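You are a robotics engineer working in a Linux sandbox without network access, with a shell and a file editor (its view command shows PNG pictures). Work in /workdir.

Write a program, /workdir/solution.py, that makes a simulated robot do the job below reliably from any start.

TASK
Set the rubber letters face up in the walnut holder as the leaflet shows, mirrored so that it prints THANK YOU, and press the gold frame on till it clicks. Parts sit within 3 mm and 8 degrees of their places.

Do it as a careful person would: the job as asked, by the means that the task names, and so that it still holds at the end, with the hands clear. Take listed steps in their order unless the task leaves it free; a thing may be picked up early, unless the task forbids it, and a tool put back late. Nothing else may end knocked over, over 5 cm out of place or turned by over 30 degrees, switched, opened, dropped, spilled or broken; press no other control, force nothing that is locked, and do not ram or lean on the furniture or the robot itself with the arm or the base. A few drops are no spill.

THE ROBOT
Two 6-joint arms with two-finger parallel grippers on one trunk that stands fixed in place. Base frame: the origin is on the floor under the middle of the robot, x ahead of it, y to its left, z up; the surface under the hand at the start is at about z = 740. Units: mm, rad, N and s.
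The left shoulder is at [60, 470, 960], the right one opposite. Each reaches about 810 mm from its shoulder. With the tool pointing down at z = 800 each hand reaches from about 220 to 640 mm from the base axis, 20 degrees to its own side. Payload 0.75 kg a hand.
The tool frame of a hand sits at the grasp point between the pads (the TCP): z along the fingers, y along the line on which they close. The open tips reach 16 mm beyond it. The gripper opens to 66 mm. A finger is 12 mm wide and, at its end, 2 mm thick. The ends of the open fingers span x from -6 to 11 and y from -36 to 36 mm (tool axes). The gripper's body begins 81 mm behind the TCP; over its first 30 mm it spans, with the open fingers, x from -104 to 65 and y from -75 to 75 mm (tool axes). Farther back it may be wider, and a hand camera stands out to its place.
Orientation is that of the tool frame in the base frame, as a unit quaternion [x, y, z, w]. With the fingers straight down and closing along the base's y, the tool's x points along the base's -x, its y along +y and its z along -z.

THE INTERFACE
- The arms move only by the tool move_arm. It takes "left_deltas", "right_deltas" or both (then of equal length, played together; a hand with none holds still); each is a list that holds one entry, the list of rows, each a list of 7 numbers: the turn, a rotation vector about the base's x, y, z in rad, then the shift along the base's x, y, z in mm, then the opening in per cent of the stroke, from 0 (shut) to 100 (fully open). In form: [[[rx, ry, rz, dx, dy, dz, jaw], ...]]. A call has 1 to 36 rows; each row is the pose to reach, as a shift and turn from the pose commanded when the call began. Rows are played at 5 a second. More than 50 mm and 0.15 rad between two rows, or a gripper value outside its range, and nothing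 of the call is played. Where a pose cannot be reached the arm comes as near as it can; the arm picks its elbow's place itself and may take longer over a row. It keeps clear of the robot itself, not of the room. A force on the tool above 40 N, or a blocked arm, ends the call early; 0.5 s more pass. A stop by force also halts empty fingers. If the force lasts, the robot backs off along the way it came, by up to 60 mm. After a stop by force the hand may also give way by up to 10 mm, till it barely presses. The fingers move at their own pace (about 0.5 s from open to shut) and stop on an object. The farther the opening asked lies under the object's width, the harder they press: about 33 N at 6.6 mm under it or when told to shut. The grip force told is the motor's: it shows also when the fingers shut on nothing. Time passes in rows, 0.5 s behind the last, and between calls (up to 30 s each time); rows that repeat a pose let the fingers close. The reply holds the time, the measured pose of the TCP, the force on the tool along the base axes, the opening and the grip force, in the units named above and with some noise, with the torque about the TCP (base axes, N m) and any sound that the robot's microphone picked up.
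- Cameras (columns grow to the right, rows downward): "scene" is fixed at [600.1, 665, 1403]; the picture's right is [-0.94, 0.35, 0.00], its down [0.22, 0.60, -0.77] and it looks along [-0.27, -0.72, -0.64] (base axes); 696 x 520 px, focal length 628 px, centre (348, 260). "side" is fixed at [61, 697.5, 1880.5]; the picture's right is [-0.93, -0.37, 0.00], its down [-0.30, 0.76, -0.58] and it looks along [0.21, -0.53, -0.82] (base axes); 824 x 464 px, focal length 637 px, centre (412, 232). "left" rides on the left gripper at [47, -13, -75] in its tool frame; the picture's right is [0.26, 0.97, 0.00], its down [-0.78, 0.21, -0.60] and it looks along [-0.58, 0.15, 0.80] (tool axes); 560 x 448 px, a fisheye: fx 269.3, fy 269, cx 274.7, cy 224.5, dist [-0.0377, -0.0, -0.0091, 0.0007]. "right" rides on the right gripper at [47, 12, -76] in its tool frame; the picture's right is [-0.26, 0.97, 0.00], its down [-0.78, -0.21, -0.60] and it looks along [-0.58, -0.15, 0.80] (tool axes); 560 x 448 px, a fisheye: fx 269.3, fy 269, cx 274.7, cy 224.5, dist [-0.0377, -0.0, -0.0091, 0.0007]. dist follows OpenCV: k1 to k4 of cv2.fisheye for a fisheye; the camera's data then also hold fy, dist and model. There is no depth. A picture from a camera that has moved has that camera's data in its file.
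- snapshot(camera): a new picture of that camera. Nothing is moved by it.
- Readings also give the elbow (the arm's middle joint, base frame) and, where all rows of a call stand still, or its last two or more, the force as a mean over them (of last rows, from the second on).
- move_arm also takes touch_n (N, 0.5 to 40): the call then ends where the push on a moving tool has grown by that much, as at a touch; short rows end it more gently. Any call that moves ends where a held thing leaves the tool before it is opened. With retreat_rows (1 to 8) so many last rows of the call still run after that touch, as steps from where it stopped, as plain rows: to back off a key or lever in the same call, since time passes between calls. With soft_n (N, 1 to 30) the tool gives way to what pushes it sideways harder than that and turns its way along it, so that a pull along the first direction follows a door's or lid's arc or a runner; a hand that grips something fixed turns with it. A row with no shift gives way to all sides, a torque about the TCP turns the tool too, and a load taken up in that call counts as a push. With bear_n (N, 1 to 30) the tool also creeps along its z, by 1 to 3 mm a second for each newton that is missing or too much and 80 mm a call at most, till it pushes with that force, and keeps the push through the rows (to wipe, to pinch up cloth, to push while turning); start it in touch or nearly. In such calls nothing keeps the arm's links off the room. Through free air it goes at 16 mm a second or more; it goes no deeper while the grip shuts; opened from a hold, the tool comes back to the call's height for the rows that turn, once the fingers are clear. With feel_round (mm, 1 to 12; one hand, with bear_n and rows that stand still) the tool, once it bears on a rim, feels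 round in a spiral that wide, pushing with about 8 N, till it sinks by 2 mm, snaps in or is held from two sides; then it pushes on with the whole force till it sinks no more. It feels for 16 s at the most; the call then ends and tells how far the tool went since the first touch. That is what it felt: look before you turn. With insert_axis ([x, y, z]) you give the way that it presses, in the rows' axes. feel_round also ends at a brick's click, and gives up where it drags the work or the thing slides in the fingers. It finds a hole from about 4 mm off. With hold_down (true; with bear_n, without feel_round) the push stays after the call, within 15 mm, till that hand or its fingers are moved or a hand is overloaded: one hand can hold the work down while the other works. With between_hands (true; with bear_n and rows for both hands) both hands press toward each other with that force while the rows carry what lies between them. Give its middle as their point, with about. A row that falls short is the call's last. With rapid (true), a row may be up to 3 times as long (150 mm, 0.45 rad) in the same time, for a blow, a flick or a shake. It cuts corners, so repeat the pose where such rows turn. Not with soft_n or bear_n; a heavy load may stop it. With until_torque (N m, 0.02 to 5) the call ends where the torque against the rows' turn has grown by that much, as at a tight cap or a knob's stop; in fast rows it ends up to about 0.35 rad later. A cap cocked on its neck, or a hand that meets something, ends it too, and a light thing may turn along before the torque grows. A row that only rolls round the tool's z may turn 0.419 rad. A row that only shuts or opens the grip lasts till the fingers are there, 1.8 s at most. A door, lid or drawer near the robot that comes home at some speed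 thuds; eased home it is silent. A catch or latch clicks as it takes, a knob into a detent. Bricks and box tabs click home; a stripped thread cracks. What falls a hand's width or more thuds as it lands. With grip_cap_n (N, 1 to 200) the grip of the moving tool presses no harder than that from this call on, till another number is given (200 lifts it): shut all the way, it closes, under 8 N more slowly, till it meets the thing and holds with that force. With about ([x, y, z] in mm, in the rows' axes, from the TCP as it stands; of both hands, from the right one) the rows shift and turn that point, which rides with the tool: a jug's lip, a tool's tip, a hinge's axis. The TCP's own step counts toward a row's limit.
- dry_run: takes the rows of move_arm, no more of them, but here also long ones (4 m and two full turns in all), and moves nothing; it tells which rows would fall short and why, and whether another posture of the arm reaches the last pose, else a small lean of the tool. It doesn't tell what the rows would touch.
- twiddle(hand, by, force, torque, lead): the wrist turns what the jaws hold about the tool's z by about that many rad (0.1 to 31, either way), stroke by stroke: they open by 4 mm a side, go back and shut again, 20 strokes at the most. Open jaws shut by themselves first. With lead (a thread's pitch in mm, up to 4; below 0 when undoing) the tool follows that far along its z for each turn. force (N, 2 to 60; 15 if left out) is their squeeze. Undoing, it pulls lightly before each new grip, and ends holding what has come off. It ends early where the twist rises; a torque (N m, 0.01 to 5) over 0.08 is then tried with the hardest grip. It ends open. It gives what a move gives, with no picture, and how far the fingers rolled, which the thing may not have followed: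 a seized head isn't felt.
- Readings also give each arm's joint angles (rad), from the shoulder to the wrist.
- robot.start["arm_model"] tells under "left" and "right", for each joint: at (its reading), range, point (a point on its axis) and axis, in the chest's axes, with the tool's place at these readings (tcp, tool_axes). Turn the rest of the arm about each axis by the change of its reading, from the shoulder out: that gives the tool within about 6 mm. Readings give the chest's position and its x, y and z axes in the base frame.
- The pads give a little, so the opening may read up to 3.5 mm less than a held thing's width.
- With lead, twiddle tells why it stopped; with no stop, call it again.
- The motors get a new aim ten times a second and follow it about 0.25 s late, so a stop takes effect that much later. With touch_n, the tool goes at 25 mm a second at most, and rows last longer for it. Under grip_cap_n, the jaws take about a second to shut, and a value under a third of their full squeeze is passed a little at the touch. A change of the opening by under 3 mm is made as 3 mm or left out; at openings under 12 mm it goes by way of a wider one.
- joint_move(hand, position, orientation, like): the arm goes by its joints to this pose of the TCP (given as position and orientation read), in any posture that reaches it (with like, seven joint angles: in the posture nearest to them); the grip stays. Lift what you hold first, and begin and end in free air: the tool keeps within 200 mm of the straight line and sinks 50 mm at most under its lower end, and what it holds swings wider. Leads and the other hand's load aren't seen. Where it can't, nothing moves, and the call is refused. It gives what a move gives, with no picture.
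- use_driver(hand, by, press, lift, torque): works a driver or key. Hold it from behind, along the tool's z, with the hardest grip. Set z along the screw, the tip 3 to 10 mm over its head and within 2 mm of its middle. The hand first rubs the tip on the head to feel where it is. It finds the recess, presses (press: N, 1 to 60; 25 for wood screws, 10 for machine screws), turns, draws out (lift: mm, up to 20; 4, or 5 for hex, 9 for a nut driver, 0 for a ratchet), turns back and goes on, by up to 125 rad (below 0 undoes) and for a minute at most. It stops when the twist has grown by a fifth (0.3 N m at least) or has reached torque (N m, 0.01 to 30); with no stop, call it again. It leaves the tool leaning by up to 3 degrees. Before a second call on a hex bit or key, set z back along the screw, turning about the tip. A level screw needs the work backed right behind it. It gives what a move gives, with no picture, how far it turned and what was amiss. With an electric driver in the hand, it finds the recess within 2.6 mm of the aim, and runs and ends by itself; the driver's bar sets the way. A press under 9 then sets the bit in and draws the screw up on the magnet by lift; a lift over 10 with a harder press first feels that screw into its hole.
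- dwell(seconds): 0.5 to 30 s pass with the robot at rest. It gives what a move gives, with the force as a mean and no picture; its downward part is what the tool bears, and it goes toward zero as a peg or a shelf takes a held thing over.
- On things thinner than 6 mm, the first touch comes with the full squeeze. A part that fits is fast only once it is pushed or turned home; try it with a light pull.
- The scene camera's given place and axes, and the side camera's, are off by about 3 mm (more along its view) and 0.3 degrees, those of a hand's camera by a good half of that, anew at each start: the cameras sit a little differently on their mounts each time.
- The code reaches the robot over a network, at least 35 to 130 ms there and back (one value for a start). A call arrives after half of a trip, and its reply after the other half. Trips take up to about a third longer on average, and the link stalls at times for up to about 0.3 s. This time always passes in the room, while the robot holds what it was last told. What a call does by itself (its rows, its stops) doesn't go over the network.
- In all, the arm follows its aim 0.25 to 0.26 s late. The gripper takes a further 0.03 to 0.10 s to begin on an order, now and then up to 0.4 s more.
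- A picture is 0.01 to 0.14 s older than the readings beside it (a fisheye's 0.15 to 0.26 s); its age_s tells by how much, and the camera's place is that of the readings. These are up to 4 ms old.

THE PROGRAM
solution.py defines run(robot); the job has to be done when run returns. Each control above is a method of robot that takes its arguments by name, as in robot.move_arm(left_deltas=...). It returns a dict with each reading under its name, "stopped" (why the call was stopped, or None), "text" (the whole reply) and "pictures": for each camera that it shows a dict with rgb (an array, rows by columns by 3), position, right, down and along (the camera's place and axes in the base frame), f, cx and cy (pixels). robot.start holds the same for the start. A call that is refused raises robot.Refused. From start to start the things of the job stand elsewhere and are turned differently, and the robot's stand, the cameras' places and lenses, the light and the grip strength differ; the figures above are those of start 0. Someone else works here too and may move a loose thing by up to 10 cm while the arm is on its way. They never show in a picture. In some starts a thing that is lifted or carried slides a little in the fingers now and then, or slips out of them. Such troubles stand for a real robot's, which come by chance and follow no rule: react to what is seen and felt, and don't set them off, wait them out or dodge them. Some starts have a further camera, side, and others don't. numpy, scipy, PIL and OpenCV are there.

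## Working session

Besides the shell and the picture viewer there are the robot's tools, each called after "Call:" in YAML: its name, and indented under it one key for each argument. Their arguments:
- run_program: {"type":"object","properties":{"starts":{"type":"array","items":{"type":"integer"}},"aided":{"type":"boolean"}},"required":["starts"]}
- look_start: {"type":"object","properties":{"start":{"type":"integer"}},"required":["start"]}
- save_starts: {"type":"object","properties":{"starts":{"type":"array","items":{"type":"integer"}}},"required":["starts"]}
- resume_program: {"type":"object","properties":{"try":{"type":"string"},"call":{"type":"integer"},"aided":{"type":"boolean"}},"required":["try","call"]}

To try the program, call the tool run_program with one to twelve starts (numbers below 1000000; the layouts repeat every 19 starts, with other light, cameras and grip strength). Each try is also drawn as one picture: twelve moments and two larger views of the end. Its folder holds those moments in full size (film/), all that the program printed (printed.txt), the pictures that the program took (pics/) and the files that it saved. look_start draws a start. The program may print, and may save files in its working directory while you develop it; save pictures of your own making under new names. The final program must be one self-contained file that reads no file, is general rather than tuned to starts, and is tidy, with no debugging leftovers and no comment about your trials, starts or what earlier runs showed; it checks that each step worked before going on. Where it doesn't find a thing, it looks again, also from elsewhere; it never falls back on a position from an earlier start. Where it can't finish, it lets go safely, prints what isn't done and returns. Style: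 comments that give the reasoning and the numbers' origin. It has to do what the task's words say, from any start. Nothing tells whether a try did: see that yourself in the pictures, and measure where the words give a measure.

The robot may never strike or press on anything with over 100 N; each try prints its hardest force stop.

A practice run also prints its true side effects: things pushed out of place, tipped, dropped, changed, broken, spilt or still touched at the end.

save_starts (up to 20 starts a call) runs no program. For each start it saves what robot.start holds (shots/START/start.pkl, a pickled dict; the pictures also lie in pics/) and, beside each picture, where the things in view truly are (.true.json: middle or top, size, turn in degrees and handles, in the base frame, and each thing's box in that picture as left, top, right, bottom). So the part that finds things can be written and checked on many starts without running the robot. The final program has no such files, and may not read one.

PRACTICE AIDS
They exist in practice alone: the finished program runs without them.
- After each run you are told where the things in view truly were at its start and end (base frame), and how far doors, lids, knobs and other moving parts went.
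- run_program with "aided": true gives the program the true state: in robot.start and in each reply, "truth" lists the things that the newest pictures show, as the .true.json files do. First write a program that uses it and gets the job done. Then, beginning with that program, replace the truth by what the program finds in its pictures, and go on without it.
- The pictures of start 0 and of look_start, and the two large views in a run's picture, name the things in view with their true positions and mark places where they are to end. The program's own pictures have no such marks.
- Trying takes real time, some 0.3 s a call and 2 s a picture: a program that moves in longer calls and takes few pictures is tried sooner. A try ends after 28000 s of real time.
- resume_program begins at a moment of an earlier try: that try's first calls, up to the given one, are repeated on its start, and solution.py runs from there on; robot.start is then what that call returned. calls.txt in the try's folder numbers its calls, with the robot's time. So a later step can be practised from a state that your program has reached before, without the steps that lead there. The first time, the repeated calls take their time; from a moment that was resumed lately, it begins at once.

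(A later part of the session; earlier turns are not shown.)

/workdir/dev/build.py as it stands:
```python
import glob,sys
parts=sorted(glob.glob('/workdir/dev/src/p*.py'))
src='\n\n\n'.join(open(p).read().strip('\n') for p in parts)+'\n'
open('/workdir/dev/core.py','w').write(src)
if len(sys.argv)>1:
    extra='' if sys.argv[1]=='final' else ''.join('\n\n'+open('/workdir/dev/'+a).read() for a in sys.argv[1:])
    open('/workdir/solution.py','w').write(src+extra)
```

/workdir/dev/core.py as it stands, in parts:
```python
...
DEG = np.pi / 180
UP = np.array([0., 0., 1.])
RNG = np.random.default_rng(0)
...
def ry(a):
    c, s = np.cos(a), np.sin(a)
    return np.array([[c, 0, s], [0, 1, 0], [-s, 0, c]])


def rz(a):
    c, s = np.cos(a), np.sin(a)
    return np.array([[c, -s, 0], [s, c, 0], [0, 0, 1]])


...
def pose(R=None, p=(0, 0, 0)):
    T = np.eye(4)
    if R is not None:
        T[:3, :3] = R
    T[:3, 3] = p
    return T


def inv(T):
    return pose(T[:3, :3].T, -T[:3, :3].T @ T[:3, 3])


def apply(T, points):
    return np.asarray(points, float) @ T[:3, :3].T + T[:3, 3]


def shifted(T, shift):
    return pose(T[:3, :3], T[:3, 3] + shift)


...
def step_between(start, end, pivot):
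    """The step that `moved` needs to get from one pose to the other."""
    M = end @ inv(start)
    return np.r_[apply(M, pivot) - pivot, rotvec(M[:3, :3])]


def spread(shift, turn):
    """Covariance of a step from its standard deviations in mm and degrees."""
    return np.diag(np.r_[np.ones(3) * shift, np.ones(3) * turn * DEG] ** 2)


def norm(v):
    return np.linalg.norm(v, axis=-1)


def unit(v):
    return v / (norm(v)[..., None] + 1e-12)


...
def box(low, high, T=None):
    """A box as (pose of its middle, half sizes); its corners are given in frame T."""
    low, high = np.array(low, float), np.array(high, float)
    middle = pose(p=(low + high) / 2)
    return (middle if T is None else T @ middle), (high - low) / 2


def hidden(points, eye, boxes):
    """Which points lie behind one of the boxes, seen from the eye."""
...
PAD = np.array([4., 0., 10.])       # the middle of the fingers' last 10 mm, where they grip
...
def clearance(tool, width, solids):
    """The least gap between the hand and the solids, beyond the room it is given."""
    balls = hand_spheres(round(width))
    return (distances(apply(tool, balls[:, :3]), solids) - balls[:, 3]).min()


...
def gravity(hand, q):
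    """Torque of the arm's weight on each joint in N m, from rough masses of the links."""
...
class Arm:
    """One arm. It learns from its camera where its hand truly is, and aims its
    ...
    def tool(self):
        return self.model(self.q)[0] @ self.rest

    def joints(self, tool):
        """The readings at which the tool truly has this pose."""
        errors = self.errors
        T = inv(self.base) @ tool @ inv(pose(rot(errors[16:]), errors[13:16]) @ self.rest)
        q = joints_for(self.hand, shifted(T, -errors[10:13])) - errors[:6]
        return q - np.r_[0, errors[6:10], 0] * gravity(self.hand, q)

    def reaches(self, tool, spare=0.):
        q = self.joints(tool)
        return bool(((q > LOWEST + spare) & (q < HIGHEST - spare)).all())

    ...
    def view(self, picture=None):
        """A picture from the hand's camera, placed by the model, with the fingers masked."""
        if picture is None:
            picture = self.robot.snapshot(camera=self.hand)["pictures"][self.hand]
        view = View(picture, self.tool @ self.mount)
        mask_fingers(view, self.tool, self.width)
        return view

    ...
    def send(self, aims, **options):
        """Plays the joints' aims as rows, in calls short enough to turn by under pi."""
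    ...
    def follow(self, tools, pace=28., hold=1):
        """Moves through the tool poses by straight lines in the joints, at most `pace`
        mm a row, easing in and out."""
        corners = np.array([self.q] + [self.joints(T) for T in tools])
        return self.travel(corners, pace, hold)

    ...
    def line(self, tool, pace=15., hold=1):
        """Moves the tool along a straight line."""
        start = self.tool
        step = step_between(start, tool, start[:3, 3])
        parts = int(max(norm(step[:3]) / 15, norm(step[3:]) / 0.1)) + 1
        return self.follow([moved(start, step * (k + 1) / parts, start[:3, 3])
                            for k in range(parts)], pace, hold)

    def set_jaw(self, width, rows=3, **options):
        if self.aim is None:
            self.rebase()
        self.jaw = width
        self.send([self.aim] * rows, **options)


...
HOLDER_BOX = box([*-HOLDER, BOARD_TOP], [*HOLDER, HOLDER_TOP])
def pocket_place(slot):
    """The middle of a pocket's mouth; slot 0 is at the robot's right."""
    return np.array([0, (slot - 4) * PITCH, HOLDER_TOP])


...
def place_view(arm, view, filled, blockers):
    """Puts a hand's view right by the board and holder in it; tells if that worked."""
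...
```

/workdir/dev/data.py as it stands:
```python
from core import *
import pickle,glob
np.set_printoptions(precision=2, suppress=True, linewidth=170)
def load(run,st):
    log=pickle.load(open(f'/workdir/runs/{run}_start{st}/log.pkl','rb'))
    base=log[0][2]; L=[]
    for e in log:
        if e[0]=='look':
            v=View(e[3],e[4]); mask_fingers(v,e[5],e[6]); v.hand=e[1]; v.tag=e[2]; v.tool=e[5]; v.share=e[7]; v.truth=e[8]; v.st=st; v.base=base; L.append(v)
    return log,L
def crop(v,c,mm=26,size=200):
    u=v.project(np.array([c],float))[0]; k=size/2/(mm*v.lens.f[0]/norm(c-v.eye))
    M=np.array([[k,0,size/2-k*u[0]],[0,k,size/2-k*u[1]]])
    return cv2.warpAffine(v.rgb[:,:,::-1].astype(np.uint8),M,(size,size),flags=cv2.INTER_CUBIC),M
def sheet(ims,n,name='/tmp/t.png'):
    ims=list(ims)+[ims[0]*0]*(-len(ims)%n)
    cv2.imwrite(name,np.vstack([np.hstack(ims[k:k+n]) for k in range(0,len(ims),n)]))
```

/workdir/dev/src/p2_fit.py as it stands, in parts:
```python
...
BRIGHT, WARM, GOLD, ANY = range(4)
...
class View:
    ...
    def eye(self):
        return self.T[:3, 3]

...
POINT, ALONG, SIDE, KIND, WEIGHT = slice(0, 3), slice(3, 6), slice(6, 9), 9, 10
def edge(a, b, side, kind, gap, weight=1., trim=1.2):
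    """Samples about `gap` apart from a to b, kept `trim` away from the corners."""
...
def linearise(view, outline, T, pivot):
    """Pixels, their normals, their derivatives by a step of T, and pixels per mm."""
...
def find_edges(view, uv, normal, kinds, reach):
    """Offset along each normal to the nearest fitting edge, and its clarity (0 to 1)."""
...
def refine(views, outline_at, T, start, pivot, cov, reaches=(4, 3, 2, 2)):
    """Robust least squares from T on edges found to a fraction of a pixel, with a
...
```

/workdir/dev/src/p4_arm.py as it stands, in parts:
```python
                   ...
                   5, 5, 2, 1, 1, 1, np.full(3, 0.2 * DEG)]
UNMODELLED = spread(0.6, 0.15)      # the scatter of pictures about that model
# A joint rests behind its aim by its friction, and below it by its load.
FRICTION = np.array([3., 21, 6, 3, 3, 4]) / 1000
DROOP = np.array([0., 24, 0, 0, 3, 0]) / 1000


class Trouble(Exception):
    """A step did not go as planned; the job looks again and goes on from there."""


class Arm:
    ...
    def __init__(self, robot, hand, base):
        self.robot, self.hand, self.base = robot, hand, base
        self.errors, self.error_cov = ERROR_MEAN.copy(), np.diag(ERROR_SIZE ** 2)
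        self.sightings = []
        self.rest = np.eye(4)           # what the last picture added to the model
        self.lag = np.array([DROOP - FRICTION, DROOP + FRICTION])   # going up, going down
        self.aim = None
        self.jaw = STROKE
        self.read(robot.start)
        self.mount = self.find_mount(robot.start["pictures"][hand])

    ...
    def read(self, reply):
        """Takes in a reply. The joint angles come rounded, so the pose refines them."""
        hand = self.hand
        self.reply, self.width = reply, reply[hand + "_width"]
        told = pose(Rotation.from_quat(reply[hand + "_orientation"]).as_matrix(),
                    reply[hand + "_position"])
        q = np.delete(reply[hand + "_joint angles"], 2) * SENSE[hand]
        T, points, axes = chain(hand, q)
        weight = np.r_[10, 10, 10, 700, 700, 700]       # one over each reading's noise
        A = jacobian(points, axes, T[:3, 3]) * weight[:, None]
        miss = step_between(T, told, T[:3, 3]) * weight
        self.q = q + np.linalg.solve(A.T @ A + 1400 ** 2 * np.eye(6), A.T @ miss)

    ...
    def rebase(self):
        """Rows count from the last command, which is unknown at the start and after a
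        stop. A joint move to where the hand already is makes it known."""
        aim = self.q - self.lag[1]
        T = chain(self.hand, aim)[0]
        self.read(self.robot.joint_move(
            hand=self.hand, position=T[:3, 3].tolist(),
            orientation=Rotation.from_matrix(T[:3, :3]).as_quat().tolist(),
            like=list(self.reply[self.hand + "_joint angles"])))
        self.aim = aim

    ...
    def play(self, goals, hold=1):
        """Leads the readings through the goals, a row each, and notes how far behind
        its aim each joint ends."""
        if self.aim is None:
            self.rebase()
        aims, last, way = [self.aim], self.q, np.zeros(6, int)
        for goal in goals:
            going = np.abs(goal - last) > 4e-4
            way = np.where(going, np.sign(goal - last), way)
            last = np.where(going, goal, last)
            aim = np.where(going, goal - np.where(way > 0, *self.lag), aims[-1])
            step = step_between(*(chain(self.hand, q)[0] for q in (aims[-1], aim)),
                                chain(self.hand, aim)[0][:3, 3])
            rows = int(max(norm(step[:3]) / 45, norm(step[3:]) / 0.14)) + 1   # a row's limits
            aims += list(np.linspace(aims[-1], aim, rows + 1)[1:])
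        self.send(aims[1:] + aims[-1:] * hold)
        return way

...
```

```bash
cd /workdir/dev; cat > src/p6_blocks.py <<'E'
# ---------------------------------------------------------------- the letter blocks

# A block's frame lies under its foot, with z toward the rubber and y to the letter's top.
FOOT = np.array([[-9., -12, 0], [9, 12, 16]])
HEAD = np.array([[-8.9, -8.95, 16], [8.9, 8.95, 26.5]])
BLOCK_TOP = 28.                     # the letter stands 1.5 mm proud of the head
MIDDLE = np.array([0., 0, 14])
CORNERS = np.array([[x, y, z] for part in (FOOT, HEAD + [[0, 0, 0], [0, 0, 1.5]])
                    for x in part[:, 0] for y in part[:, 1] for z in part[:, 2]])
HALF_TURN = pose(rz(np.pi))


def arc(a, b, start, end, y=0.):
    t = np.linspace(start, end, 1 + abs(end - start) // 15) * DEG
    return np.c_[a * np.cos(t), y + b * np.sin(t)].tolist()


def mirrored(half):
    return half + [[-x, y] for x, y in half[::-1]]


# The faces in the leaflet's order from right to left, traced from close pictures:
# polygons that run anticlockwise round the black.
GLYPHS = {
    "T": [mirrored([[1.5, -6.3], [1.5, 3.95], [5.45, 3.95], [5.45, 6.3]])],
    "H": [mirrored([[2.5, -0.8], [2.5, -6.3], [5.45, -6.3], [5.45, 6.3], [2.5, 6.3],
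                    [2.5, 1.6]])],
    "A": [mirrored([[2.25, -3.1], [3.3, -6.3], [6.2, -6.3], [1.5, 6.3]]),
          [[0, 2.6], [1.3, -0.8], [-1.3, -0.8]]],
    "N": [[[-5.4, -6.3], [-2.3, -6.3], [2.75, 1.7], [2.75, -6.3], [5.4, -6.3], [5.4, 6.3],
           [2.3, 6.3], [-2.75, -1.7], [-2.75, 6.3], [-5.4, 6.3]]],
    "K": [[[5.35, -6.3], [5.35, 6.3], [2.5, 6.3], [2.5, 1.3], [-2.7, 6.3], [-6, 6.3],
           [-0.8, 0.8], [-6.4, -6.3], [-3.1, -6.3], [1.1, -1], [2.5, -2.2], [2.5, -6.3]]],
    "leaf": [[[-3.1, 6.3], [-5.1, 2.8], [-4.9, 1.4], [-6.6, -0.2], [-4.8, -2.8], [-4.5, -4.1],
              [-0.8, -4.9], [-0.4, -7.7], [0.6, -7.7], [0.6, -4.2], [1.5, -3.5], [4.6, -2.7],
              [6.4, 1.7], [4.7, 2.3], [4.6, 3.8], [3, 5.5], [0.7, 4.5], [-0.5, 5.6]]],
    "Y": [mirrored([[1.5, -6.3], [1.5, -0.9], [5.8, 6.3], [2.7, 6.3], [0.1, 1.7]])],
    "O": [arc(6.5, 6.5, 0, 345), arc(3.45, 4.1, 345, 0)],
    "U": [arc(5.55, 5.2, 180, 360, -1.2) + [[5.55, 6.3], [2.75, 6.3]]
          + arc(2.75, 2.75, 360, 180, -1.2) + [[-2.75, 6.3], [-5.55, 6.3]]],
}
LETTERS = list(GLYPHS)
EITHER_WAY = ("N", "O")             # the same after a half turn


@functools.lru_cache(None)
def glyph_edges(letter):
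    rows = []
    for polygon in GLYPHS[letter]:
        corners = np.c_[polygon, np.full(len(polygon), BLOCK_TOP)]
        for a, b in zip(corners, np.roll(corners, -1, 0)):
            if norm(b - a) > 1.2:
                rows.append(edge(a, b, np.cross(unit(b - a), UP), BRIGHT, 1.5, 0.7, trim=0.5))
    return np.concatenate(rows)


def body_edges():
    """Samples on all edges of a block, with the normals of the two faces that meet there."""
    profile = np.array([[12, 0], [12, 16], [8.95, 16], [8.95, 26.5]])
    profile = np.r_[profile, profile[::-1] * [-1, 1]]
    ring = [np.c_[np.full(8, x), profile] for x in (-8.95, 8.95)]
    after = np.roll(ring[0], -1, 0)
    faces = np.cross(unit(after - ring[0]), [1, 0, 0])
    rows = []
    for k in range(8):
        parts = [(ring[0][k], ring[1][k], faces[k - 1])]
        parts += [(r[k], r[(k + 1) % 8], np.array([x, 0, 0])) for r, x in zip(ring, (-1, 1))]
        for a, b, face in parts:
            e = edge(a, b, face + faces[k], ANY, 2.5, trim=0.8)
            rows.append(np.c_[e, np.tile(np.r_[face, faces[k]], (len(e), 1))])
    return np.concatenate(rows)


BODY_EDGES = body_edges()


def block_boxes(T=None, grow=0.):
    return [box(FOOT[0] - grow, FOOT[1] + grow, T), box(HEAD[0] - grow, HEAD[1] + grow, T)]


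def block_outline(T, eye, letter=None, blockers=()):
    """What the eye sees of a block with pose T. Creases count less than the silhouette;
    the raised letter shows its base on the eye's side and its top on the other."""
    own = apply(inv(T), eye)
    to_eye = own - BODY_EDGES[:, POINT]
    facing = sum((to_eye * BODY_EDGES[:, k:k + 3]).sum(1) > 0 for k in (11, 14))
    outline = BODY_EDGES[facing > 0, :11]
    outline[:, WEIGHT] = np.where(facing[facing > 0] == 1, 1, 0.3)
    outline = outline[~hidden(outline[:, POINT], own, block_boxes(grow=-0.15))]
    if letter and unit(own - BLOCK_TOP * UP)[2] > 0.35:
        glyph = glyph_edges(letter).copy()
        glyph[glyph[:, SIDE] @ own > 0, 2] = HEAD[1, 2]
        outline = np.r_[outline, glyph]
    return outline[~hidden(apply(T, outline[:, POINT]), eye, blockers)]


def seat(slot):
    """A block's pose in its pocket: the letter's top points away from the robot."""
    return pose(rz(-np.pi / 2), pocket_place(slot) - FOOT[1, 2] * UP)
E
python3 - <<'E'
s=open('/workdir/dev/src/p4_arm.py').read()
old=s[s.index("# A joint rests behind"):s.index("class Trouble")]
s=s.replace(old,'''

def lag(hand, q):
    """How far the joints rest beyond their aims, when going up and when going down:
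    they droop under their load and trail by their friction. From the readings, in mrad."""
    load = gravity(hand, q)
    droop = np.array([0, 2.7, -1.8, 0, 0.3, 0]) + np.array([0, 2.9, 2.2, 5, 1.6, 0]) * load
    friction = np.array([2.3, 8 + 1.73 * load[1], 6.7, 2, 3.5, 3.2])
    return (droop - friction) / 1000, (droop + friction) / 1000


''').replace("about that model\n\n\n\n","about that model\n\n\n")
s=s.replace("        self.lag = np.array([DROOP - FRICTION, DROOP + FRICTION])   # going up, going down\n","")
s=s.replace("self.q - self.lag[1]","self.q - lag(self.hand, self.q)[1]").replace("np.where(way > 0, *self.lag)","np.where(way > 0, *lag(self.hand, goal))")
s=s.replace("weight = np.r_[10, 10, 10, 700, 700, 700]","weight = np.r_[14, 14, 14, 1400, 1400, 1400]").replace("1400 ** 2","1000 ** 2")
open('/workdir/dev/src/p4_arm.py','w').write(s)
E
python3 build.py; cat > b2.py <<'E'
from data import *
items=pickle.load(open('blocks0.pkl','rb'))
names=dict(zip(['letter t block','letter h block','letter a block','letter n block','letter k block','maple leaf block','letter y block','letter o block','letter u block'],LETTERS))
res={l:[] for l in LETTERS};D=[];ims=[]
for st in (12,6,2,15,4,9):
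    log,L=load('006',st)
    for s,n,tilt,T,c in items:
        if s!=st or tilt: continue
        l=names[n]
        for v in L:
            if v.tag!=n: continue
            f=refine([v],lambda T,e:block_outline(T,e,l),T,T,c,spread(3,4))
            if f.share<.4: continue
            o=block_outline(f.T,v.eye,l); uv,nn,J,sc=linearise(v,o,f.T,c); off,cl=find_edges(v,uv,nn,o[:,KIND].astype(int),2)
            g=(o[:,KIND]==BRIGHT)&(cl>.3); res[l].append(np.mean(off[g]/sc[g]))
            d=step_between(T,f.T,apply(T,[0,0,0])); ray=unit(c-v.eye)
            D.append(np.r_[d[:3],d[3:]/DEG,d[:3]@ray,f.share,f.seen,np.sqrt(np.diag(np.linalg.inv(f.info+np.linalg.inv(spread(3,4)))))[3:]/DEG])
            if len(ims)<12 and RNG.random()<.08:
                im,M=crop(v,c,24,300)
                for u,k in zip(uv,cl): cv2.circle(im,tuple(np.round(M@np.r_[u,1]).astype(int).tolist()),1,(0,0,255) if k<.3 else (0,255,0),-1)
                ims.append(im)
print({l:round(np.mean(r),2) for l,r in res.items()}); D=np.array(D); print(len(D),np.median(D,0),'\n',1.48*np.median(abs(D-np.median(D,0)),0),'\n',D.std(0))
sheet(ims,4)
E
python3 b2.py
```

```text
{'T': np.float64(-0.1), 'H': np.float64(-0.13), 'A': np.float64(-0.15), 'N': np.float64(-0.16), 'K': np.float64(-0.13), 'leaf': np.float64(-0.02), 'Y': np.float64(nan), 'O': np.float64(-0.04), 'U': np.float64(-0.09)}
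188 [ 0.01 -0.04 -0.56 -0.09  0.06  0.1   0.62  0.71 76.61  0.73  0.76  0.84] 
 [ 0.35  0.33  0.87  0.49  0.58  0.45  0.92  0.04 10.01  0.21  0.22  0.11] 
 [ 0.41  0.37  0.82  0.61  0.64  0.49  0.86  0.05 10.5   0.39  0.38  0.25]
numpy/_core/fromnumeric.py:3860: RuntimeWarning: Mean of empty slice.
  return _methods._mean(a, axis=axis, dtype=dtype,
numpy/_core/_methods.py:144: RuntimeWarning: invalid value encountered in scalar divide
  ret = ret.dtype.type(ret / rcount)
```

View /tmp/t.png

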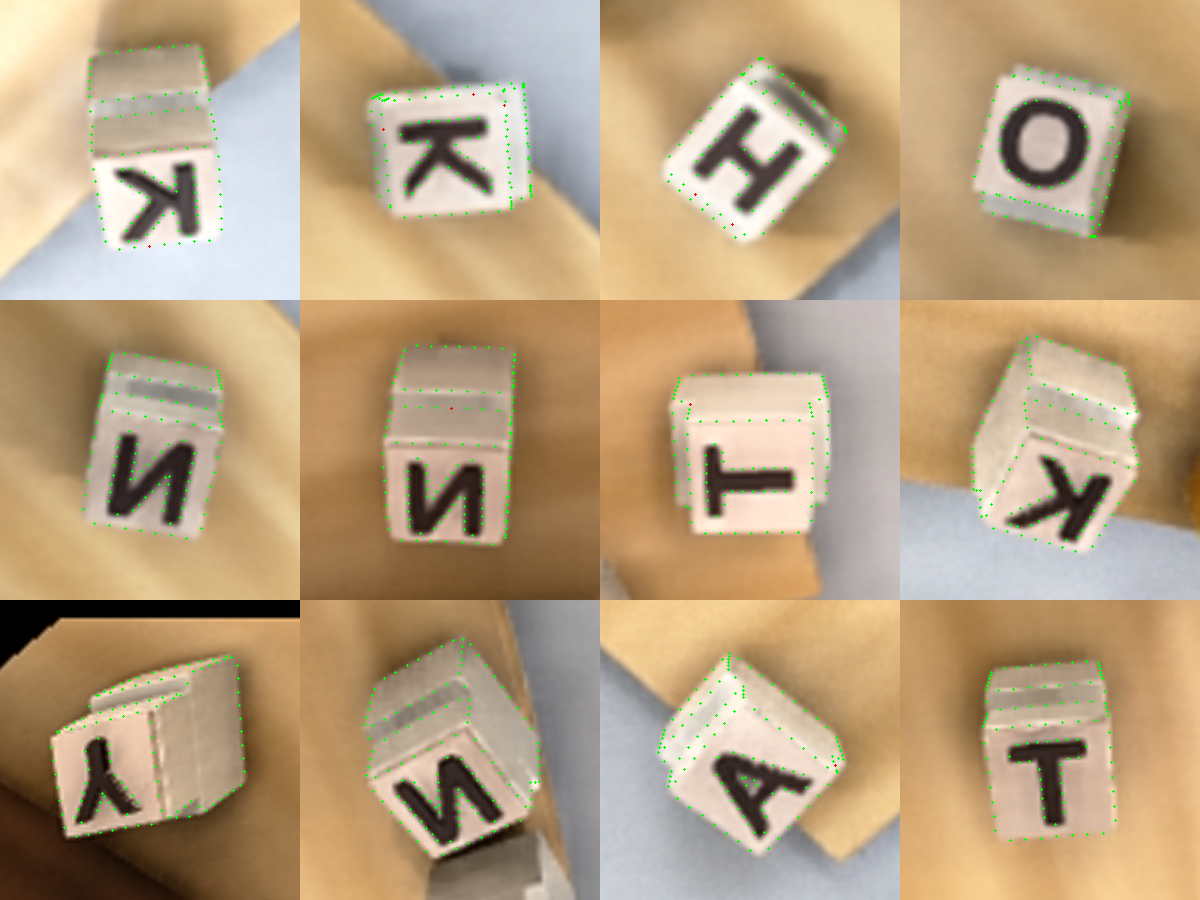

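```bash
cd /workdir/dev; python3 - <<'E'
s=open('/workdir/dev/src/p6_blocks.py').read()
s=s.replace("""                rows.append(edge(a, b, np.cross(unit(b - a), UP), BRIGHT, 1.5, 0.7, trim=0.5))
""","""                out = np.cross(unit(b - a), UP)         # the tracing took in 0.12 mm of blur
                rows.append(edge(a - 0.12 * out, b - 0.12 * out, out, BRIGHT, 1.5, 0.7, 0.5))
""")
open('/workdir/dev/src/p6_blocks.py','w').write(s)
E
cat > spy.py <<'E'
import pickle, traceback
np.set_printoptions(precision=2, suppress=True, linewidth=170)
LOG=[]
OUT=open('out.txt','w') if __name__!='core' else None
def say(*a): print(*a,file=OUT,flush=True)
class Spy:
    def __init__(s,r): s.r=r; s.start=r.start; s.truth={}; s.take(r.start); s.n=0
    def take(s,o):
        for t in o.get('truth') or []: s.truth[t['name']]=t
    def __getattr__(s,n):
        def f(**k):
            o=getattr(s.r,n)(**k); s.take(o); s.last=o; s.n+=1
            for l in o.get('text','').split('\n'):
                if 'sound' in l or 'click' in l or 'thud' in l: say('   SOUND',l)
            return o
        return f
_play=Arm.play
def play(self,goals,hold=1):
    q0=self.q.copy()
    way=_play(self,goals,hold)
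    LOG.append(('play',self.hand,q0,np.array(goals),self.aim,self.q,way,{k:v for k,v in self.reply.items() if k!='truth'}))
    return way
Arm.play=play
DOWN=np.diag([-1.,1,-1])
NAMES=dict(zip(LETTERS,['letter t block','letter h block','letter a block','letter n block','letter k block','maple leaf block','letter y block','letter o block','letter u block']))
def run(robot):
    try: go(Spy(robot))
    except Exception: say(traceback.format_exc()); print('EXC')
    finally: pickle.dump(LOG,open('log.pkl','wb'))
E
cat > x2.py <<'E'
TIPS=np.array([[-1,0,15.7],[10,0,15.7]])
def head_grip(side,tilt):
    z=np.array([np.sin(tilt),0,-np.cos(tilt)]); y=np.array([0,side,0.]); R=np.c_[np.cross(y,z),y,z]
    p=-R@PAD; p[2]=18-(TIPS@R.T)[:,2].min()
    return inv(pose(R,p))
def settle(a,tool,point=PAD,tol=0.35,n=4,tag=''):
    E=[]
    for k in range(n+1):
        e=apply(a.tool,point)-apply(tool,point); E.append(e)
        if (norm(e[:2])<tol and abs(e[2])<2*tol) or k==n: break
        a.play([a.joints(tool)])
    say('     settle',tag,*E)
def go(robot):
    H=robot.truth['walnut stamp holder']['centre']; base=pose(p=[-H[0],-H[1],-740])
    LOG.append(('start',robot.start,base))
    arms={h:Arm(robot,h,base) for h in ('left','right')}
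    FB=[box([60,-115,10],[110,115,24])]; seated=[]
    def look(a,tag,pic=None,extra=[]):
        v=a.view(pic); T0=v.T.copy()
        f=place_view(a,v,0,FB+extra+[b for s in seated for b in block_boxes(seat(s),1.5)])
        LOG.append(('look',a.hand,tag,pic or robot.last['pictures'][a.hand],v.T,a.tool,a.width,f.share,dict(robot.truth),a.q))
        return v
    def park(a):
        s=1 if a.hand=='left' else -1
        a.follow([shifted(a.tool,[0,0,max(0,150-a.tool[2,3])]),base@pose(rz(-s*0.5)@DOWN,[290,380*s,1000])])
    def held(a,G,l,tag):
        v=look(a,tag,extra=block_boxes(a.tool@G,1.5)); T0=a.tool@G; R=np.kron(np.eye(2),a.tool[:3,:3])
        cov=R@np.diag([1.5,.7,1.,1.5*DEG,3*DEG,1.5*DEG])**2@R.T
        f=refine([v],lambda T,e:block_outline(T,e,l),T0,T0,apply(a.tool,PAD),cov)
        Gn=inv(a.tool)@f.T; d=step_between(G,Gn,PAD); say('   held',tag,'%.2f %d'%(f.share,f.seen),d[:3],d[3:]/DEG,'w',a.width)
        LOG.append(('block',f.T,l))
        return Gn
    for h,a in arms.items(): look(a,'start',robot.start['pictures'][h]); park(a)
    for h,s in (('left',1),('right',-1)):
        a=arms[h]
        for p,yaw,t in (([-110,100*s,170],-s*0.3,0),([-40,120*s,140],-s*1.4,0),([-20,200*s,140],s*0.8,0),([0,100*s,120],s*1.3,0.4)):
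            T=pose(rz(yaw)@ry(t)@DOWN,p)
            if a.reaches(T): a.follow([T]); look(a,'survey')
        P=[]
        for k in range(8): a.send([a.aim]*2); P.append(a.tool[:3,3])
        say('repeat',np.array(P).T-P[0][:,None])
        done=0
        for l,n in NAMES.items():
            t=robot.truth[n]; c=apply(base,t['centre'])
            if t['tilt'] or done>=2 or c[1]*s<0: continue
            B=pose(rz(t['yaw']*DEG),c-MIDDLE); slot=(6+done if s>0 else 1+done)
            opts=[]
            for side in (1,-1):
                for tilt in (0,.2,-.2,.4,-.4,.55,-.55):
                    G=head_grip(side,tilt)
                    if all(a.reaches(shifted(X@inv(G),[0,0,z]),.05) for X in (B,seat(slot)) for z in (0,70)) and clearance(B@inv(G),32,[HOLDER_BOX,box([150,-300,0],[300,300,130])]+FB)>0: opts.append((abs(tilt)+RNG.random()*.3,side,tilt,G))
            if not opts: continue
            _,side,tilt,G=min(opts); say(h,l,'slot',slot,'side',side,'tilt',tilt)
            T=B@inv(G); a.jaw=32
            a.follow([shifted(a.tool,[0,0,max(0,110-a.tool[2,3])]),shifted(T,[0,0,70]),shifted(T,[0,0,22])])
            v=look(a,'pre'); cov=np.diag([2,2,.3,.003,.003,.05])**2
            f=refine([v],lambda T,e:block_outline(T,e,l),B,B,c,cov); say('  pre %.2f'%f.share,f.T[:3,3]-B[:3,3])
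            if f.share<.55: continue
            B=f.T; T=B@inv(G); a.line(T); settle(a,T,tol=.6,n=2,tag='grasp')
            G=inv(a.tool)@B; G=held(a,G,l,'open')
            a.set_jaw(0,5); G=held(a,G,l,'shut')
            a.line(shifted(a.tool,[0,0,60])); G=held(a,G,l,'lifted')
            for trial in range(3):
                S=seat(slot); foot=lambda: G[:3,3]
                a.follow([shifted(shifted(S,[0,0,60])@inv(G),RNG.normal(size=3)*[15,15,0]),shifted(S,[0,0,30])@inv(G),shifted(S,[0,0,21])@inv(G)])
                for k in range(2):
                    G=held(a,G,l,'hover'); T=shifted(S,[0,0,19-k])@inv(G); a.line(T); settle(a,T,foot(),.25,3)
                G=held(a,G,l,'last'); d=step_between(S,a.tool@G,S[:3,3]); say('   off',(a.tool@G)[:3,3]-S[:3,3],d[3:]/DEG)
                a.line(shifted(S,[0,0,11])@inv(G),pace=3); e=(a.tool@G)[:3,3]-S[:3,3]
                say('  TRIAL','IN' if e[2]<14 else 'OUT',e,a.reply[h+'_force'])
                G=held(a,G,l,'down'); say('   off',(a.tool@G)[:3,3]-S[:3,3])
                if trial==2 and e[2]<14:
                    a.line(shifted(S,[0,0,0.5])@inv(G),pace=5); say('   home',(a.tool@G)[:3,3]-S[:3,3],a.reply[h+'_force']); G=held(a,G,l,'home');say('   off',(a.tool@G)[:3,3]-S[:3,3])
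                if trial<2: a.line(shifted(a.tool,[0,0,30]))
            a.set_jaw(30); a.line(shifted(a.tool,[0,0,25])); seated.append(slot); v=look(a,'after')
            f=refine([v],lambda T,e:block_outline(T,e,l),S,S,S[:3,3],spread(2,3)); say('  seated %.2f'%f.share,f.T[:3,3]-S[:3,3],robot.truth[n]['centre'],robot.truth[n]['yaw'])
            done+=1
        a.jaw=66; park(a)
E
python3 build.py spy.py x2.py; cd /tmp; python3 -c "import sys; sys.path.insert(0,'/workdir'); import solution"
```

```text
(no output)
```

Call:
run_program:
  starts: [12,6,4]
  aided: true

```text
start 12: the program ran to its end; ended at 318 s after 278 calls; force stops 0; side effects: none; picture: runs/007_start12/film.png
truly, at the start (base frame, mm): letter t block middle [535.0, 139.0, 764.0], turned 72.0 degrees; letter h block middle [404.0, -310.0, 764.0], turned 95.0 degrees; letter a block middle [400.0, -259.0, 764.0], turned 83.0 degrees; letter n block middle [330.0, -55.0, 764.0], turned -55.0 degrees; letter k block middle [306.0, -223.0, 764.0], turned -130.0 degrees; maple leaf block middle [308.0, 105.0, 764.0], turned 176.0 degrees; letter y block middle [424.0, 74.0, 764.0], turned -147.0 degrees; letter o block middle [453.0, -252.0, 764.0], turned -58.0 degrees; letter u block middle [308.0, 187.0, 764.0], turned 61.0 degrees; gold retaining frame middle [505.0, -65.0, 757.0], turned -90.0 degrees; walnut stamp holder middle [420.0, -65.0, 765.0], turned -90.0 degrees; letter stamp board middle [420.0, -65.0, 749.0], turned -90.0 degrees; leaflet middle [660.0, -137.0, 873.0], turned -88.0 degrees; leaf-stamped t-shirt middle [448.0, -506.0, 770.0], its own corners (two of the hem, then the upper outer ends) [[467.0, -458.0, 742.0], [462.0, -523.0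, 741.0], [465.0, -590.0, 741.0], [409.0, -444.0, 741.0]], the middle of its top edge [437.0, -559.0, 767.0], 21% lying open
truly, at the end (base frame, mm): letter t block middle [535.0, 139.0, 764.0], turned 72.0 degrees; letter h block middle [420.0, -134.0, 782.0], turned -90.0 degrees; letter a block middle [350.0, -278.0, 764.0], turned 85.0 degrees; letter n block middle [419.0, -19.0, 782.0], turned -90.0 degrees; letter k block middle [420.0, -111.0, 782.0], turned -90.0 degrees; maple leaf block middle [420.0, 4.0, 782.0], turned -90.0 degrees; letter y block middle [424.0, 74.0, 764.0], turned -147.0 degrees; letter o block middle [453.0, -252.0, 764.0], turned -58.0 degrees; letter u block middle [308.0, 187.0, 764.0], turned 61.0 degrees; gold retaining frame middle [505.0, -65.0, 757.0], turned -90.0 degrees; leaf-stamped t-shirt middle [448.0, -506.0, 770.0], its own corners (two of the hem, then the upper outer ends) [[467.0, -458.0, 742.0], [462.0, -523.0, 741.0], [465.0, -590.0, 741.0], [409.0, -444.0, 741.0]], the middle of its top edge [437.0, -559.0, 767.0], 21% lying open; walnut stamp holder middle [420.0, -65.0, 765.0], turned -90.0 degrees; letter stamp board middle [420.0, -65.0, 749.0], turned -90.0 degrees

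start 6: the program ran to its end; ended at 299 s after 276 calls; force stops 0; side effects: none; picture: runs/007_start6/film.png
truly, at the start (base frame, mm): letter t block middle [502.0, 301.0, 764.0], turned 166.0 degrees; letter h block middle [314.0, -188.0, 764.0], turned -113.0 degrees; letter a block middle [469.0, -134.0, 764.0], turned 158.0 degrees; letter n block middle [346.0, 8.0, 764.0], turned 74.0 degrees; letter k block middle [318.0, -281.0, 754.0], turned 180.0 degrees; maple leaf block middle [326.0, 298.0, 764.0], turned 61.0 degrees; letter y block middle [351.0, 81.0, 764.0], turned -18.0 degrees; letter o block middle [415.0, -232.0, 764.0], turned -136.0 degrees; letter u block middle [530.0, 257.0, 764.0], turned 7.0 degrees; gold retaining frame middle [505.0, 35.0, 757.0], turned -90.0 degrees; walnut stamp holder middle [420.0, 35.0, 765.0], turned -90.0 degrees; letter stamp board middle [420.0, 35.0, 749.0], turned -90.0 degrees; leaflet middle [685.0, -26.0, 873.0], turned -92.0 degrees; leaf-stamped t-shirt middle [448.0, -406.0, 770.0], its own corners (two of the hem, then the upper outer ends) [[467.0, -358.0, 742.0], [462.0, -423.0, 741.0], [465.0, -490.0, 741.0], [409.0, -344.0, 741.0]], the middle of its top edge [437.0, -459.0, 767.0], 21% lying open
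truly, at the end (base frame, mm): letter t block middle [420.0, 81.0, 782.0], turned -90.0 degrees; letter h block middle [421.0, -33.0, 782.0], turned -90.0 degrees; letter a block middle [421.0, -10.0, 782.0], turned -90.0 degrees; letter n block middle [346.0, 8.0, 764.0], turned 74.0 degrees; letter k block middle [318.0, -281.0, 754.0], turned 180.0 degrees; maple leaf block middle [420.0, 104.0, 782.0], turned -90.0 degrees; letter y block middle [351.0, 81.0, 764.0], turned -18.0 degrees; letter o block middle [415.0, -232.0, 764.0], turned -136.0 degrees; letter u block middle [530.0, 257.0, 764.0], turned 7.0 degrees; gold retaining frame middle [505.0, 35.0, 757.0], turned -90.0 degrees; leaf-stamped t-shirt middle [448.0, -406.0, 770.0], its own corners (two of the hem, then the upper outer ends) [[467.0, -358.0, 742.0], [462.0, -423.0, 741.0], [465.0, -490.0, 741.0], [409.0, -344.0, 741.0]], the middle of its top edge [437.0, -459.0, 767.0], 21% lying open; folded yellow t-shirt middle [410.0, -711.0, 750.0], turned -91.0 degrees; walnut stamp holder middle [420.0, 36.0, 765.0], turned -90.0 degrees

start 4: the program ran to its end; ended at 297 s after 271 calls; force stops 0; side effects: none; picture: runs/007_start4/film.png
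truly, at the start (base frame, mm): letter t block middle [307.0, 117.0, 764.0], turned 6.0 degrees; letter h block middle [302.0, -304.0, 764.0], turned -46.0 degrees; letter a block middle [427.0, -232.0, 764.0], turned -34.0 degrees; letter n block middle [309.0, 232.0, 749.0], turned -50.0 degrees; letter k block middle [398.0, -319.0, 764.0], turned 110.0 degrees; maple leaf block middle [490.0, 94.0, 764.0], turned -30.0 degrees; letter y block middle [400.0, 98.0, 764.0], turned -103.0 degrees; letter o block middle [327.0, -199.0, 764.0], turned -54.0 degrees; letter u block middle [401.0, 202.0, 764.0], turned 152.0 degrees; gold retaining frame middle [505.0, -65.0, 757.0], turned -90.0 degrees; walnut stamp holder middle [420.0, -65.0, 765.0], turned -90.0 degrees; letter stamp board middle [420.0, -65.0, 749.0], turned -90.0 degrees; leaflet middle [662.0, -134.0, 873.0], turned -92.0 degrees; leaf-stamped t-shirt middle [448.0, -506.0, 770.0], its own corners (two of the hem, then the upper outer ends) [[467.0, -458.0, 742.0], [462.0, -523.0, 741.0], [465.0, -590.0, 741.0], [409.0, -444.0, 741.0]], the middle of its top edge [437.0, -559.0, 767.0], 21% lying open
truly, at the end (base frame, mm): letter t block middle [347.0, 73.0, 764.0], turned 11.0 degrees; letter h block middle [420.0, -134.0, 782.0], turned -90.0 degrees; letter a block middle [420.0, -111.0, 782.0], turned -90.0 degrees; letter n block middle [309.0, 232.0, 749.0], turned -50.0 degrees; letter k block middle [398.0, -319.0, 764.0], turned 110.0 degrees; maple leaf block middle [420.0, -19.0, 782.0], turned -90.0 degrees; letter y block middle [420.0, 3.0, 782.0], turned -90.0 degrees; letter o block middle [327.0, -199.0, 764.0], turned -54.0 degrees; letter u block middle [401.0,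 202.0, 764.0], turned 152.0 degrees; gold retaining frame middle [505.0, -65.0, 757.0], turned -90.0 degrees; leaf-stamped t-shirt middle [448.0, -506.0, 770.0], its own corners (two of the hem, then the upper outer ends) [[467.0, -458.0, 742.0], [462.0, -523.0, 741.0], [465.0, -590.0, 741.0], [409.0, -444.0, 741.0]], the middle of its top edge [437.0, -559.0, 767.0], 21% lying open; walnut stamp holder middle [420.0, -65.0, 765.0], turned -90.0 degrees; letter stamp board middle [420.0, -65.0, 749.0], turned -90.0 degrees
```

```bash
cd /workdir; head -62 runs/007_start12/out.txt | cut -c1-170; grep -h -B3 TRIAL runs/007_start*/out.txt | grep -E "TRIAL|off" | paste - - | cut -c1-130; grep -h -E "seated|SOUND|slot" runs/007_start*/out.txt | cut -c1-100
```

```text
repeat [[ 0.    0.29  0.47  0.68  0.79  0.83  1.03  1.13]
 [ 0.   -0.2  -0.28 -0.31 -0.43 -0.18 -0.29 -0.27]
 [ 0.    0.1   0.2   0.17  0.29  0.01  0.01  0.01]]
left N slot 6 side 1 tilt 0.2
  pre 0.62 [-0.17 -0.34 -0.05]
     settle grasp [ 0.18  0.28 -0.4 ]
   held open 0.64 95 [-0.08 -0.05  0.05] [0.32 0.4  0.11] w 31.9
   held shut 0.66 61 [ 0.15  0.68 -0.48] [-0.26  0.12 -0.12] w 16.9
   held lifted 0.69 61 [-0.07  0.02  0.14] [-0.18  0.22 -0.04] w 16.9
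   held hover 0.69 59 [ 0.14  0.02 -0.36] [ 0.09 -0.79 -0.15] w 16.9
     settle  [-1.57  1.9  -2.67] [-1.3   1.92 -2.75] [-1.32  1.82 -2.75] [-1.32  1.82 -2.85]
   held hover 0.72 60 [ 0.14 -0.03 -0.16] [ 0.04  0.57 -0.08] w 16.9
     settle  [0.14 0.29 2.59] [-0.97  0.35 -1.37] [-1.56  0.19 -1.63] [-0.06 -0.07  3.71]
   held last 0.76 60 [ 0.   -0.02  0.02] [-0.08  0.33  0.18] w 16.9
   off [-0.57 -0.16 20.41] [ 0.27 -0.09 -0.04]
  TRIAL IN [ 0.07 -0.11 11.22] [3.8, -4.1, 2.4]
   held down 0.59 59 [-0.03  0.09 -0.2 ] [-0.35 -3.09 -0.51] w 16.9
   off [ 0.33 -1.26 12.65]
   held hover 0.73 60 [ 0.2  -0.14 -0.1 ] [0.39 2.8  0.11] w 16.9
     settle  [0.75 0.42 2.62] [-0.32 -0.57 -0.59] [ 0.07  0.39 -1.61] [ 0.45  0.1  -1.31]
   held hover 0.73 61 [ 0.05  0.03 -0.29] [ 0.4  -0.08  0.38] w 16.9
     settle  [ 1.21 -0.56  1.85] [ 0.84 -1.21  1.62] [-0.91  1.25 -2.66] [ 0.65 -0.67  1.01]
   held last 0.75 61 [-0.06 -0.02  0.28] [0.11 0.15 0.15] w 16.9
   off [ 0.7  -0.76 18.8 ] [-0.04 -0.06 -0.14]
  TRIAL OUT [ 1.   -0.63 15.07] [6.4, -6.7, 11.6]
   held down 0.70 61 [-0.09  0.06  0.11] [ 0.11 -0.41  0.05] w 16.9
   off [ 0.55 -0.63 15.  ]
   held hover 0.75 61 [ 0.03 -0.02 -0.01] [0.01 0.55 0.05] w 16.9
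     settle  [ 1.09 -0.7   2.36] [ 0.21 -0.12 -2.27] [0.45 0.92 0.19] [0.09 0.68 0.65]
   held hover 0.76 61 [-0.04  0.01  0.09] [-0.08  0.08 -0.01] w 16.9
     settle  [-0.3   0.14 -0.8 ] [-0.25  0.46 -1.05] [ 0.14  0.24 -0.42] [ 0.38 -0.01  1.04]
   held last 0.76 61 [-0.   -0.01 -0.  ] [ 0.05 -0.01  0.04] w 16.9
   off [ 0.4   0.09 19.34] [-0.06  0.11  0.11]
  TRIAL IN [-0.1  -0.09 10.45] [0.9, -0.4, 3.6]
   held down 0.64 61 [ 0.02 -0.01  0.04] [-0.02  0.86 -0.01] w 16.9
   off [-0.09  0.48 10.66]
   home [ 0.88 -0.66  4.6 ] [7.3, -7.2, 13.8]
   held home 0.55 59 [-0.55  0.13  0.5 ] [ 0.42 -2.87 -0.22] w 16.9
   off [ 0.24 -2.03  4.21]
  seated 0.34 [-0.59  1.47  3.5 ] [420.0, -19.0, 782.0] -90.0
left leaf slot 7 side -1 tilt 0
  pre 0.65 [-1.27 -0.21  0.07]
     settle grasp [-0.77  0.39  0.51] [-0.2  -0.02 -0.78]
   held open 0.66 79 [ 0.38 -0.17 -0.39] [0.   0.1  0.23] w 33.0
   held shut 0.63 56 [1.09 0.55 0.03] [ 0.18  0.22 -0.14] w 22.9
   held lifted 0.68 46 [-0.67 -0.08  0.6 ] [-1.71 -0.5   0.03] w 16.9
   held hover 0.75 46 [-0.02 -0.17 -0.06] [-0.19  0.46 -0.22] w 16.9
     settle  [-1.56  0.07 -0.97] [ 0.62 -1.43  3.87] [-0.76  3.15 -1.88] [-0.42  2.5  -1.57]
   held hover 0.75 44 [-0.2   0.02  0.27] [-0.19  0.17 -0.11] w 16.9
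     settle  [-0.06  0.79 -1.54] [ 0.77  0.21 -0.28] [ 0.21 -0.01  2.21] [ 0.06  0.   -0.68]
   held last 0.75 44 [-0.06  0.03  0.14] [-0.09 -0.16 -0.11] w 16.9
   off [ 0.06 -0.08 17.85] [0.08 0.1  0.05]
  TRIAL IN [-0.44  0.34  9.95] [-1.4, 1.4, 3.3]
   held down 0.67 47 [-0.08  0.    0.05] [ 0.1  -2.14 -0.6 ] w 16.9
   off [-0.49  1.56  9.2 ]
   held hover 0.76 45 [ 0.13  0.04 -0.11] [0.27 2.05 0.34] w 16.9
     settle  [-0.27  1.69 -1.4 ] [-0.66 -0.1  -1.6 ] [ 0.72 -0.6   1.5 ] [ 0.14  0.31 -0.61]
   held hover 0.71 45 [-0.06 -0.04  0.09] [-0.18  0.26  0.15] w 16.9
     settle  [ 0.26  0.16 -0.66] [ 0.36 -0.39  0.62] [-1.13 -0.24 -0.93] [ 0.58 -0.62  1.51]
   held last 0.73 45 [ 0.   -0.01  0.02] [ 0.2  -0.16  0.1 ] w 16.9
   off [ 0.44 -0.56 19.41] [ 0.01 -0.28  0.13]
  TRIAL IN [ 0.57 -0.69 13.96] [-13.9, 16.2, 6.2]
   off [-0.57 -0.16 20.41] [ 0.27 -0.09 -0.04]	  TRIAL IN [ 0.07 -0.11 11.22] [3.8, -4.1, 2.4]
   off [ 0.7  -0.76 18.8 ] [-0.04 -0.06 -0.14]	  TRIAL OUT [ 1.   -0.63 15.07] [6.4, -6.7, 11.6]
   off [ 0.4   0.09 19.34] [-0.06  0.11  0.11]	  TRIAL IN [-0.1  -0.09 10.45] [0.9, -0.4, 3.6]
   off [ 0.06 -0.08 17.85] [0.08 0.1  0.05]	  TRIAL IN [-0.44  0.34  9.95] [-1.4, 1.4, 3.3]
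   off [ 0.44 -0.56 19.41] [ 0.01 -0.28  0.13]	  TRIAL IN [ 0.57 -0.69 13.96] [-13.9, 16.2, 6.2]
   off [ 1.13 -1.38 20.74] [ 0.09 -0.4  -0.04]	  TRIAL IN [-0.52  0.65  9.05] [4.5, -6.1, 2.7]
   off [ 0.79  0.76 18.72] [ 0.25 -0.13  0.26]	  TRIAL OUT [ 1.17  0.76 14.71] [-2.6, -3.5, 10.2]
   off [-0.47  0.34 17.49] [-0.07  0.03  0.12]	  TRIAL IN [ 0.4  -0.03  9.92] [0.9, 0.9, 4.0]
   off [ 0.83  0.22 18.22] [ 0.08 -0.19  0.03]	  TRIAL IN [-0.29  0.7  11.13] [2.7, 1.1, 3.1]
   off [-0.84 -2.25 17.06] [-0.3  -0.16 -0.19]	  TRIAL IN [ 0.05 -0.62 10.52] [-8.3, -6.1, 2.0]
   off [-1.05 -0.59 16.84] [-0.66  0.22 -0.21]	  TRIAL IN [-0.3  -0.9  10.76] [0.7, 1.6, 4.1]
   off [ 0.76 -1.65 18.47] [-2.46 -0.02 -0.35]	  TRIAL OUT [ 0.63  0.29 14.92] [8.4, 7.4, -1.7]
   off [ 0.99 -0.52 19.03] [0.19 0.09 0.28]	  TRIAL OUT [ 2.2  -0.64 16.26] [13.2, -18.1, -0.6]
   off [ 0.08  0.11 18.29] [ 0.08 -0.19 -0.08]	  TRIAL IN [-0.25  0.23 11.47] [-1.2, -1.1, 2.6]
   off [-0.71  0.2  17.79] [-0.17  0.22 -0.16]	  TRIAL IN [ 0.25  0.48 11.09] [3.0, -2.1, 4.4]
   off [ 0.79 -0.32 17.61] [1.74 0.12 0.12]	  TRIAL OUT [ 1.85 -0.32 15.69] [14.2, -18.9, -0.5]
   off [ 0.22 -0.34 17.58] [-0.75 -0.38  0.09]	  TRIAL OUT [ 0.62 -0.57 15.34] [-14.6, 19.3, 3.2]
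   off [ 0.77  0.07 17.64] [-1.08  0.14 -0.06]	  TRIAL OUT [ 1.42 -0.37 15.69] [-10.8, 14.8, 4.4]
   off [-0.09  0.78 19.23] [0.02 0.25 0.08]	  TRIAL OUT [ 0.73  0.45 14.02] [4.4, 3.6, 11.7]
   off [ 0.09  1.35 17.15] [-0.02  0.16  0.42]	  TRIAL OUT [ 1.28  0.93 14.37] [3.6, 4.4, 14.8]
   off [ 0.5   0.41 17.95] [ 0.14 -0.05 -0.15]	  TRIAL OUT [ 0.95  0.2  14.16] [-1.6, -2.8, 11.0]
   off [-0.36 -0.91 15.29] [-1.35  0.18 -0.06]	  TRIAL OUT [ 1.03  1.24 14.67] [9.6, 11.7, -1.1]
   off [-0.19  0.56 18.32] [ 0.07 -0.02  0.03]	  TRIAL IN [ 0.1   0.39 10.61] [3.3, 2.2, 3.6]
   off [-0.32  0.44 16.26] [-0.05 -0.22  0.2 ]	  TRIAL IN [ 0.49  0.79 11.07] [2.7, 3.9, 3.2]
   off [-0.29  0.76 16.78] [ 0.34  0.17 -0.19]	  TRIAL IN [-0.22 -0.33 10.57] [2.6, -2.3, 3.3]
   off [-0.42 -0.75 17.98] [-0.03  0.    0.18]	  TRIAL IN [ 0.3  -0.13 11.57] [2.8, -4.6, 3.3]
   off [ 0.26 -0.61 18.05] [-0.   -0.2   0.01]	  TRIAL IN [-0.27 -0.44 11.45] [2.4, -3.9, 3.6]
   off [ 0.01  1.78 18.25] [-0.03 -0.12 -0.25]	  TRIAL IN [-0.62  0.66 10.73] [-7.6, 8.8, 1.9]
   off [ 0.01 -0.04 18.65] [-0.09 -0.33 -0.24]	  TRIAL OUT [ 0.9  -0.97 15.32] [-8.4, 8.2, 6.6]
   off [ 0.34 -0.7  18.19] [ 0.   -0.11  0.01]	  TRIAL IN [-0.96  0.4  11.34] [-1.2, -0.1, 3.8]
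   off [ 0.23  1.67 19.72] [ 0.2   0.07 -0.06]	  TRIAL OUT [ 0.72  0.65 14.06] [2.1, 2.1, 11.1]
   off [-0.04  0.95 17.57] [-0.01  0.09  0.16]	  TRIAL IN [ 0.26 -0.08 11.31] [2.7, 3.1, 3.2]
   off [-0.45 -0.3  17.36] [-0.17  0.25  0.18]	  TRIAL IN [-0.39 -0.49  9.96] [-4.6, -5.1, 1.7]
   off [ 0.62  1.72 22.3 ] [ 0.53 -0.15  0.  ]	  TRIAL IN [ 0.17 -0.13  9.73] [3.1, 3.4, 2.9]
   off [ 0.94  0.78 18.24] [ 0.14  0.11 -0.07]	  TRIAL OUT [ 1.17  0.73 14.15] [9.1, 9.5, 11.7]
   off [ 0.41  0.43 18.7 ] [ 0.04 -0.04  0.13]	  TRIAL IN [ 1.15  0.44 13.12] [10.2, 10.6, 11.4]
left N slot 6 side 1 tilt 0.2
  seated 0.34 [-0.59  1.47  3.5 ] [420.0, -19.0, 782.0] -90.0
left leaf slot 7 side -1 tilt 0
  seated 0.68 [0.43 1.01 2.99] [421.0, 3.0, 782.0] -91.0
right H slot 1 side 1 tilt 0
  seated 0.68 [0.39 0.52 3.33] [421.0, -133.0, 782.0] -90.0
right A slot 2 side -1 tilt 0
right K slot 2 side -1 tilt -0.2
  seated 0.43 [-0.12  0.15  0.72] [420.0, -111.0, 782.0] -90.0
left T slot 6 side -1 tilt 0.2
left leaf slot 6 side 1 tilt 0.2
  seated 0.42 [-0.05  0.07  1.35] [421.0, -19.0, 782.0] -90.0
left Y slot 7 side -1 tilt 0
  seated 0.61 [0.19 0.18 3.04] [421.0, 3.0, 782.0] -90.0
right H slot 1 side 1 tilt 0
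  seated 0.44 [-0.21  1.33  1.99] [420.0, -134.0, 782.0] -91.0
right A slot 2 side -1 tilt 0
  seated 0.48 [-0.56 -0.87  2.5 ] [420.0, -111.0, 782.0] -90.0
left T slot 6 side -1 tilt -0.2
  seated 0.48 [-0.55 -1.84  2.72] [419.0, 81.0, 782.0] -90.0
left leaf slot 7 side 1 tilt 0
  seated 0.50 [-0.09  0.42 -0.1 ] [420.0, 104.0, 782.0] -90.0
right H slot 1 side 1 tilt 0
  seated 0.50 [0.2  1.36 3.02] [421.0, -33.0, 782.0] -89.0
right A slot 2 side 1 tilt 0
  seated 0.67 [0.15 1.29 2.95] [421.0, -10.0, 782.0] -90.0
```

```bash
cd /workdir/dev; cat > k3.py <<'E'
from data import *
np.set_printoptions(precision=1)
R=[]
for i,st in enumerate((12,6,4)):
    log=pickle.load(open(f'/workdir/runs/007_start{st}/log.pkl','rb')); prev={}
    for e in log:
        if e[0]=='play':
            _,h,q0,goals,aim,q,way,o=e
            if h in prev and len(goals)==1 and abs(o[h+'_force'][2])<6: R.append(np.r_[2*i+(h=='right'),(goals[-1]-q0)*1e3,(q-q0)*1e3,(q-aim)*1e3,(aim-prev[h])*1e3,(q0-aim)*1e3])
            prev[h]=aim
R=np.array(R);print(len(R))
W=500;im=np.full((2*W,3*W,3),255,np.uint8)
for j in range(6):
    c=np.array([j%3*W+W//2,j//3*W+W//2]); k=(25,5,10,18,14,18)[j]
    cv2.line(im,(c[0]-W//2,c[1]),(c[0]+W//2,c[1]),(0,0,0));cv2.line(im,(c[0],c[1]-W//2),(c[0],c[1]+W//2),(0,0,0));cv2.line(im,(c[0]-W//2,c[1]+W//2),(c[0]+W//2,c[1]-W//2),(200,200,200))
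    for t in range(-50,51,5):
        if abs(t*k)<W/2: cv2.line(im,(c[0]+t*k,c[1]-4),(c[0]+t*k,c[1]+4),(0,0,0));cv2.line(im,(c[0]-4,c[1]+t*k),(c[0]+4,c[1]+t*k),(0,0,0))
    for r in R:
        x,y=-r[25+j]+(25 if j==1 else 0),r[7+j]
        if max(abs(x*k),abs(y*k))<W/2: cv2.circle(im,(int(c[0]+x*k),int(c[1]-y*k)),2,[(255,0,0),(0,160,0),(0,0,255),(200,0,200),(0,160,200),(120,120,0)][int(r[0])],-1)
    cv2.putText(im,f'q{j+1}',(c[0]-230,c[1]-220),0,.7,(0,0,0))
cv2.imwrite('/tmp/t.png',im)
E
python3 k3.py
```

```text
282
```

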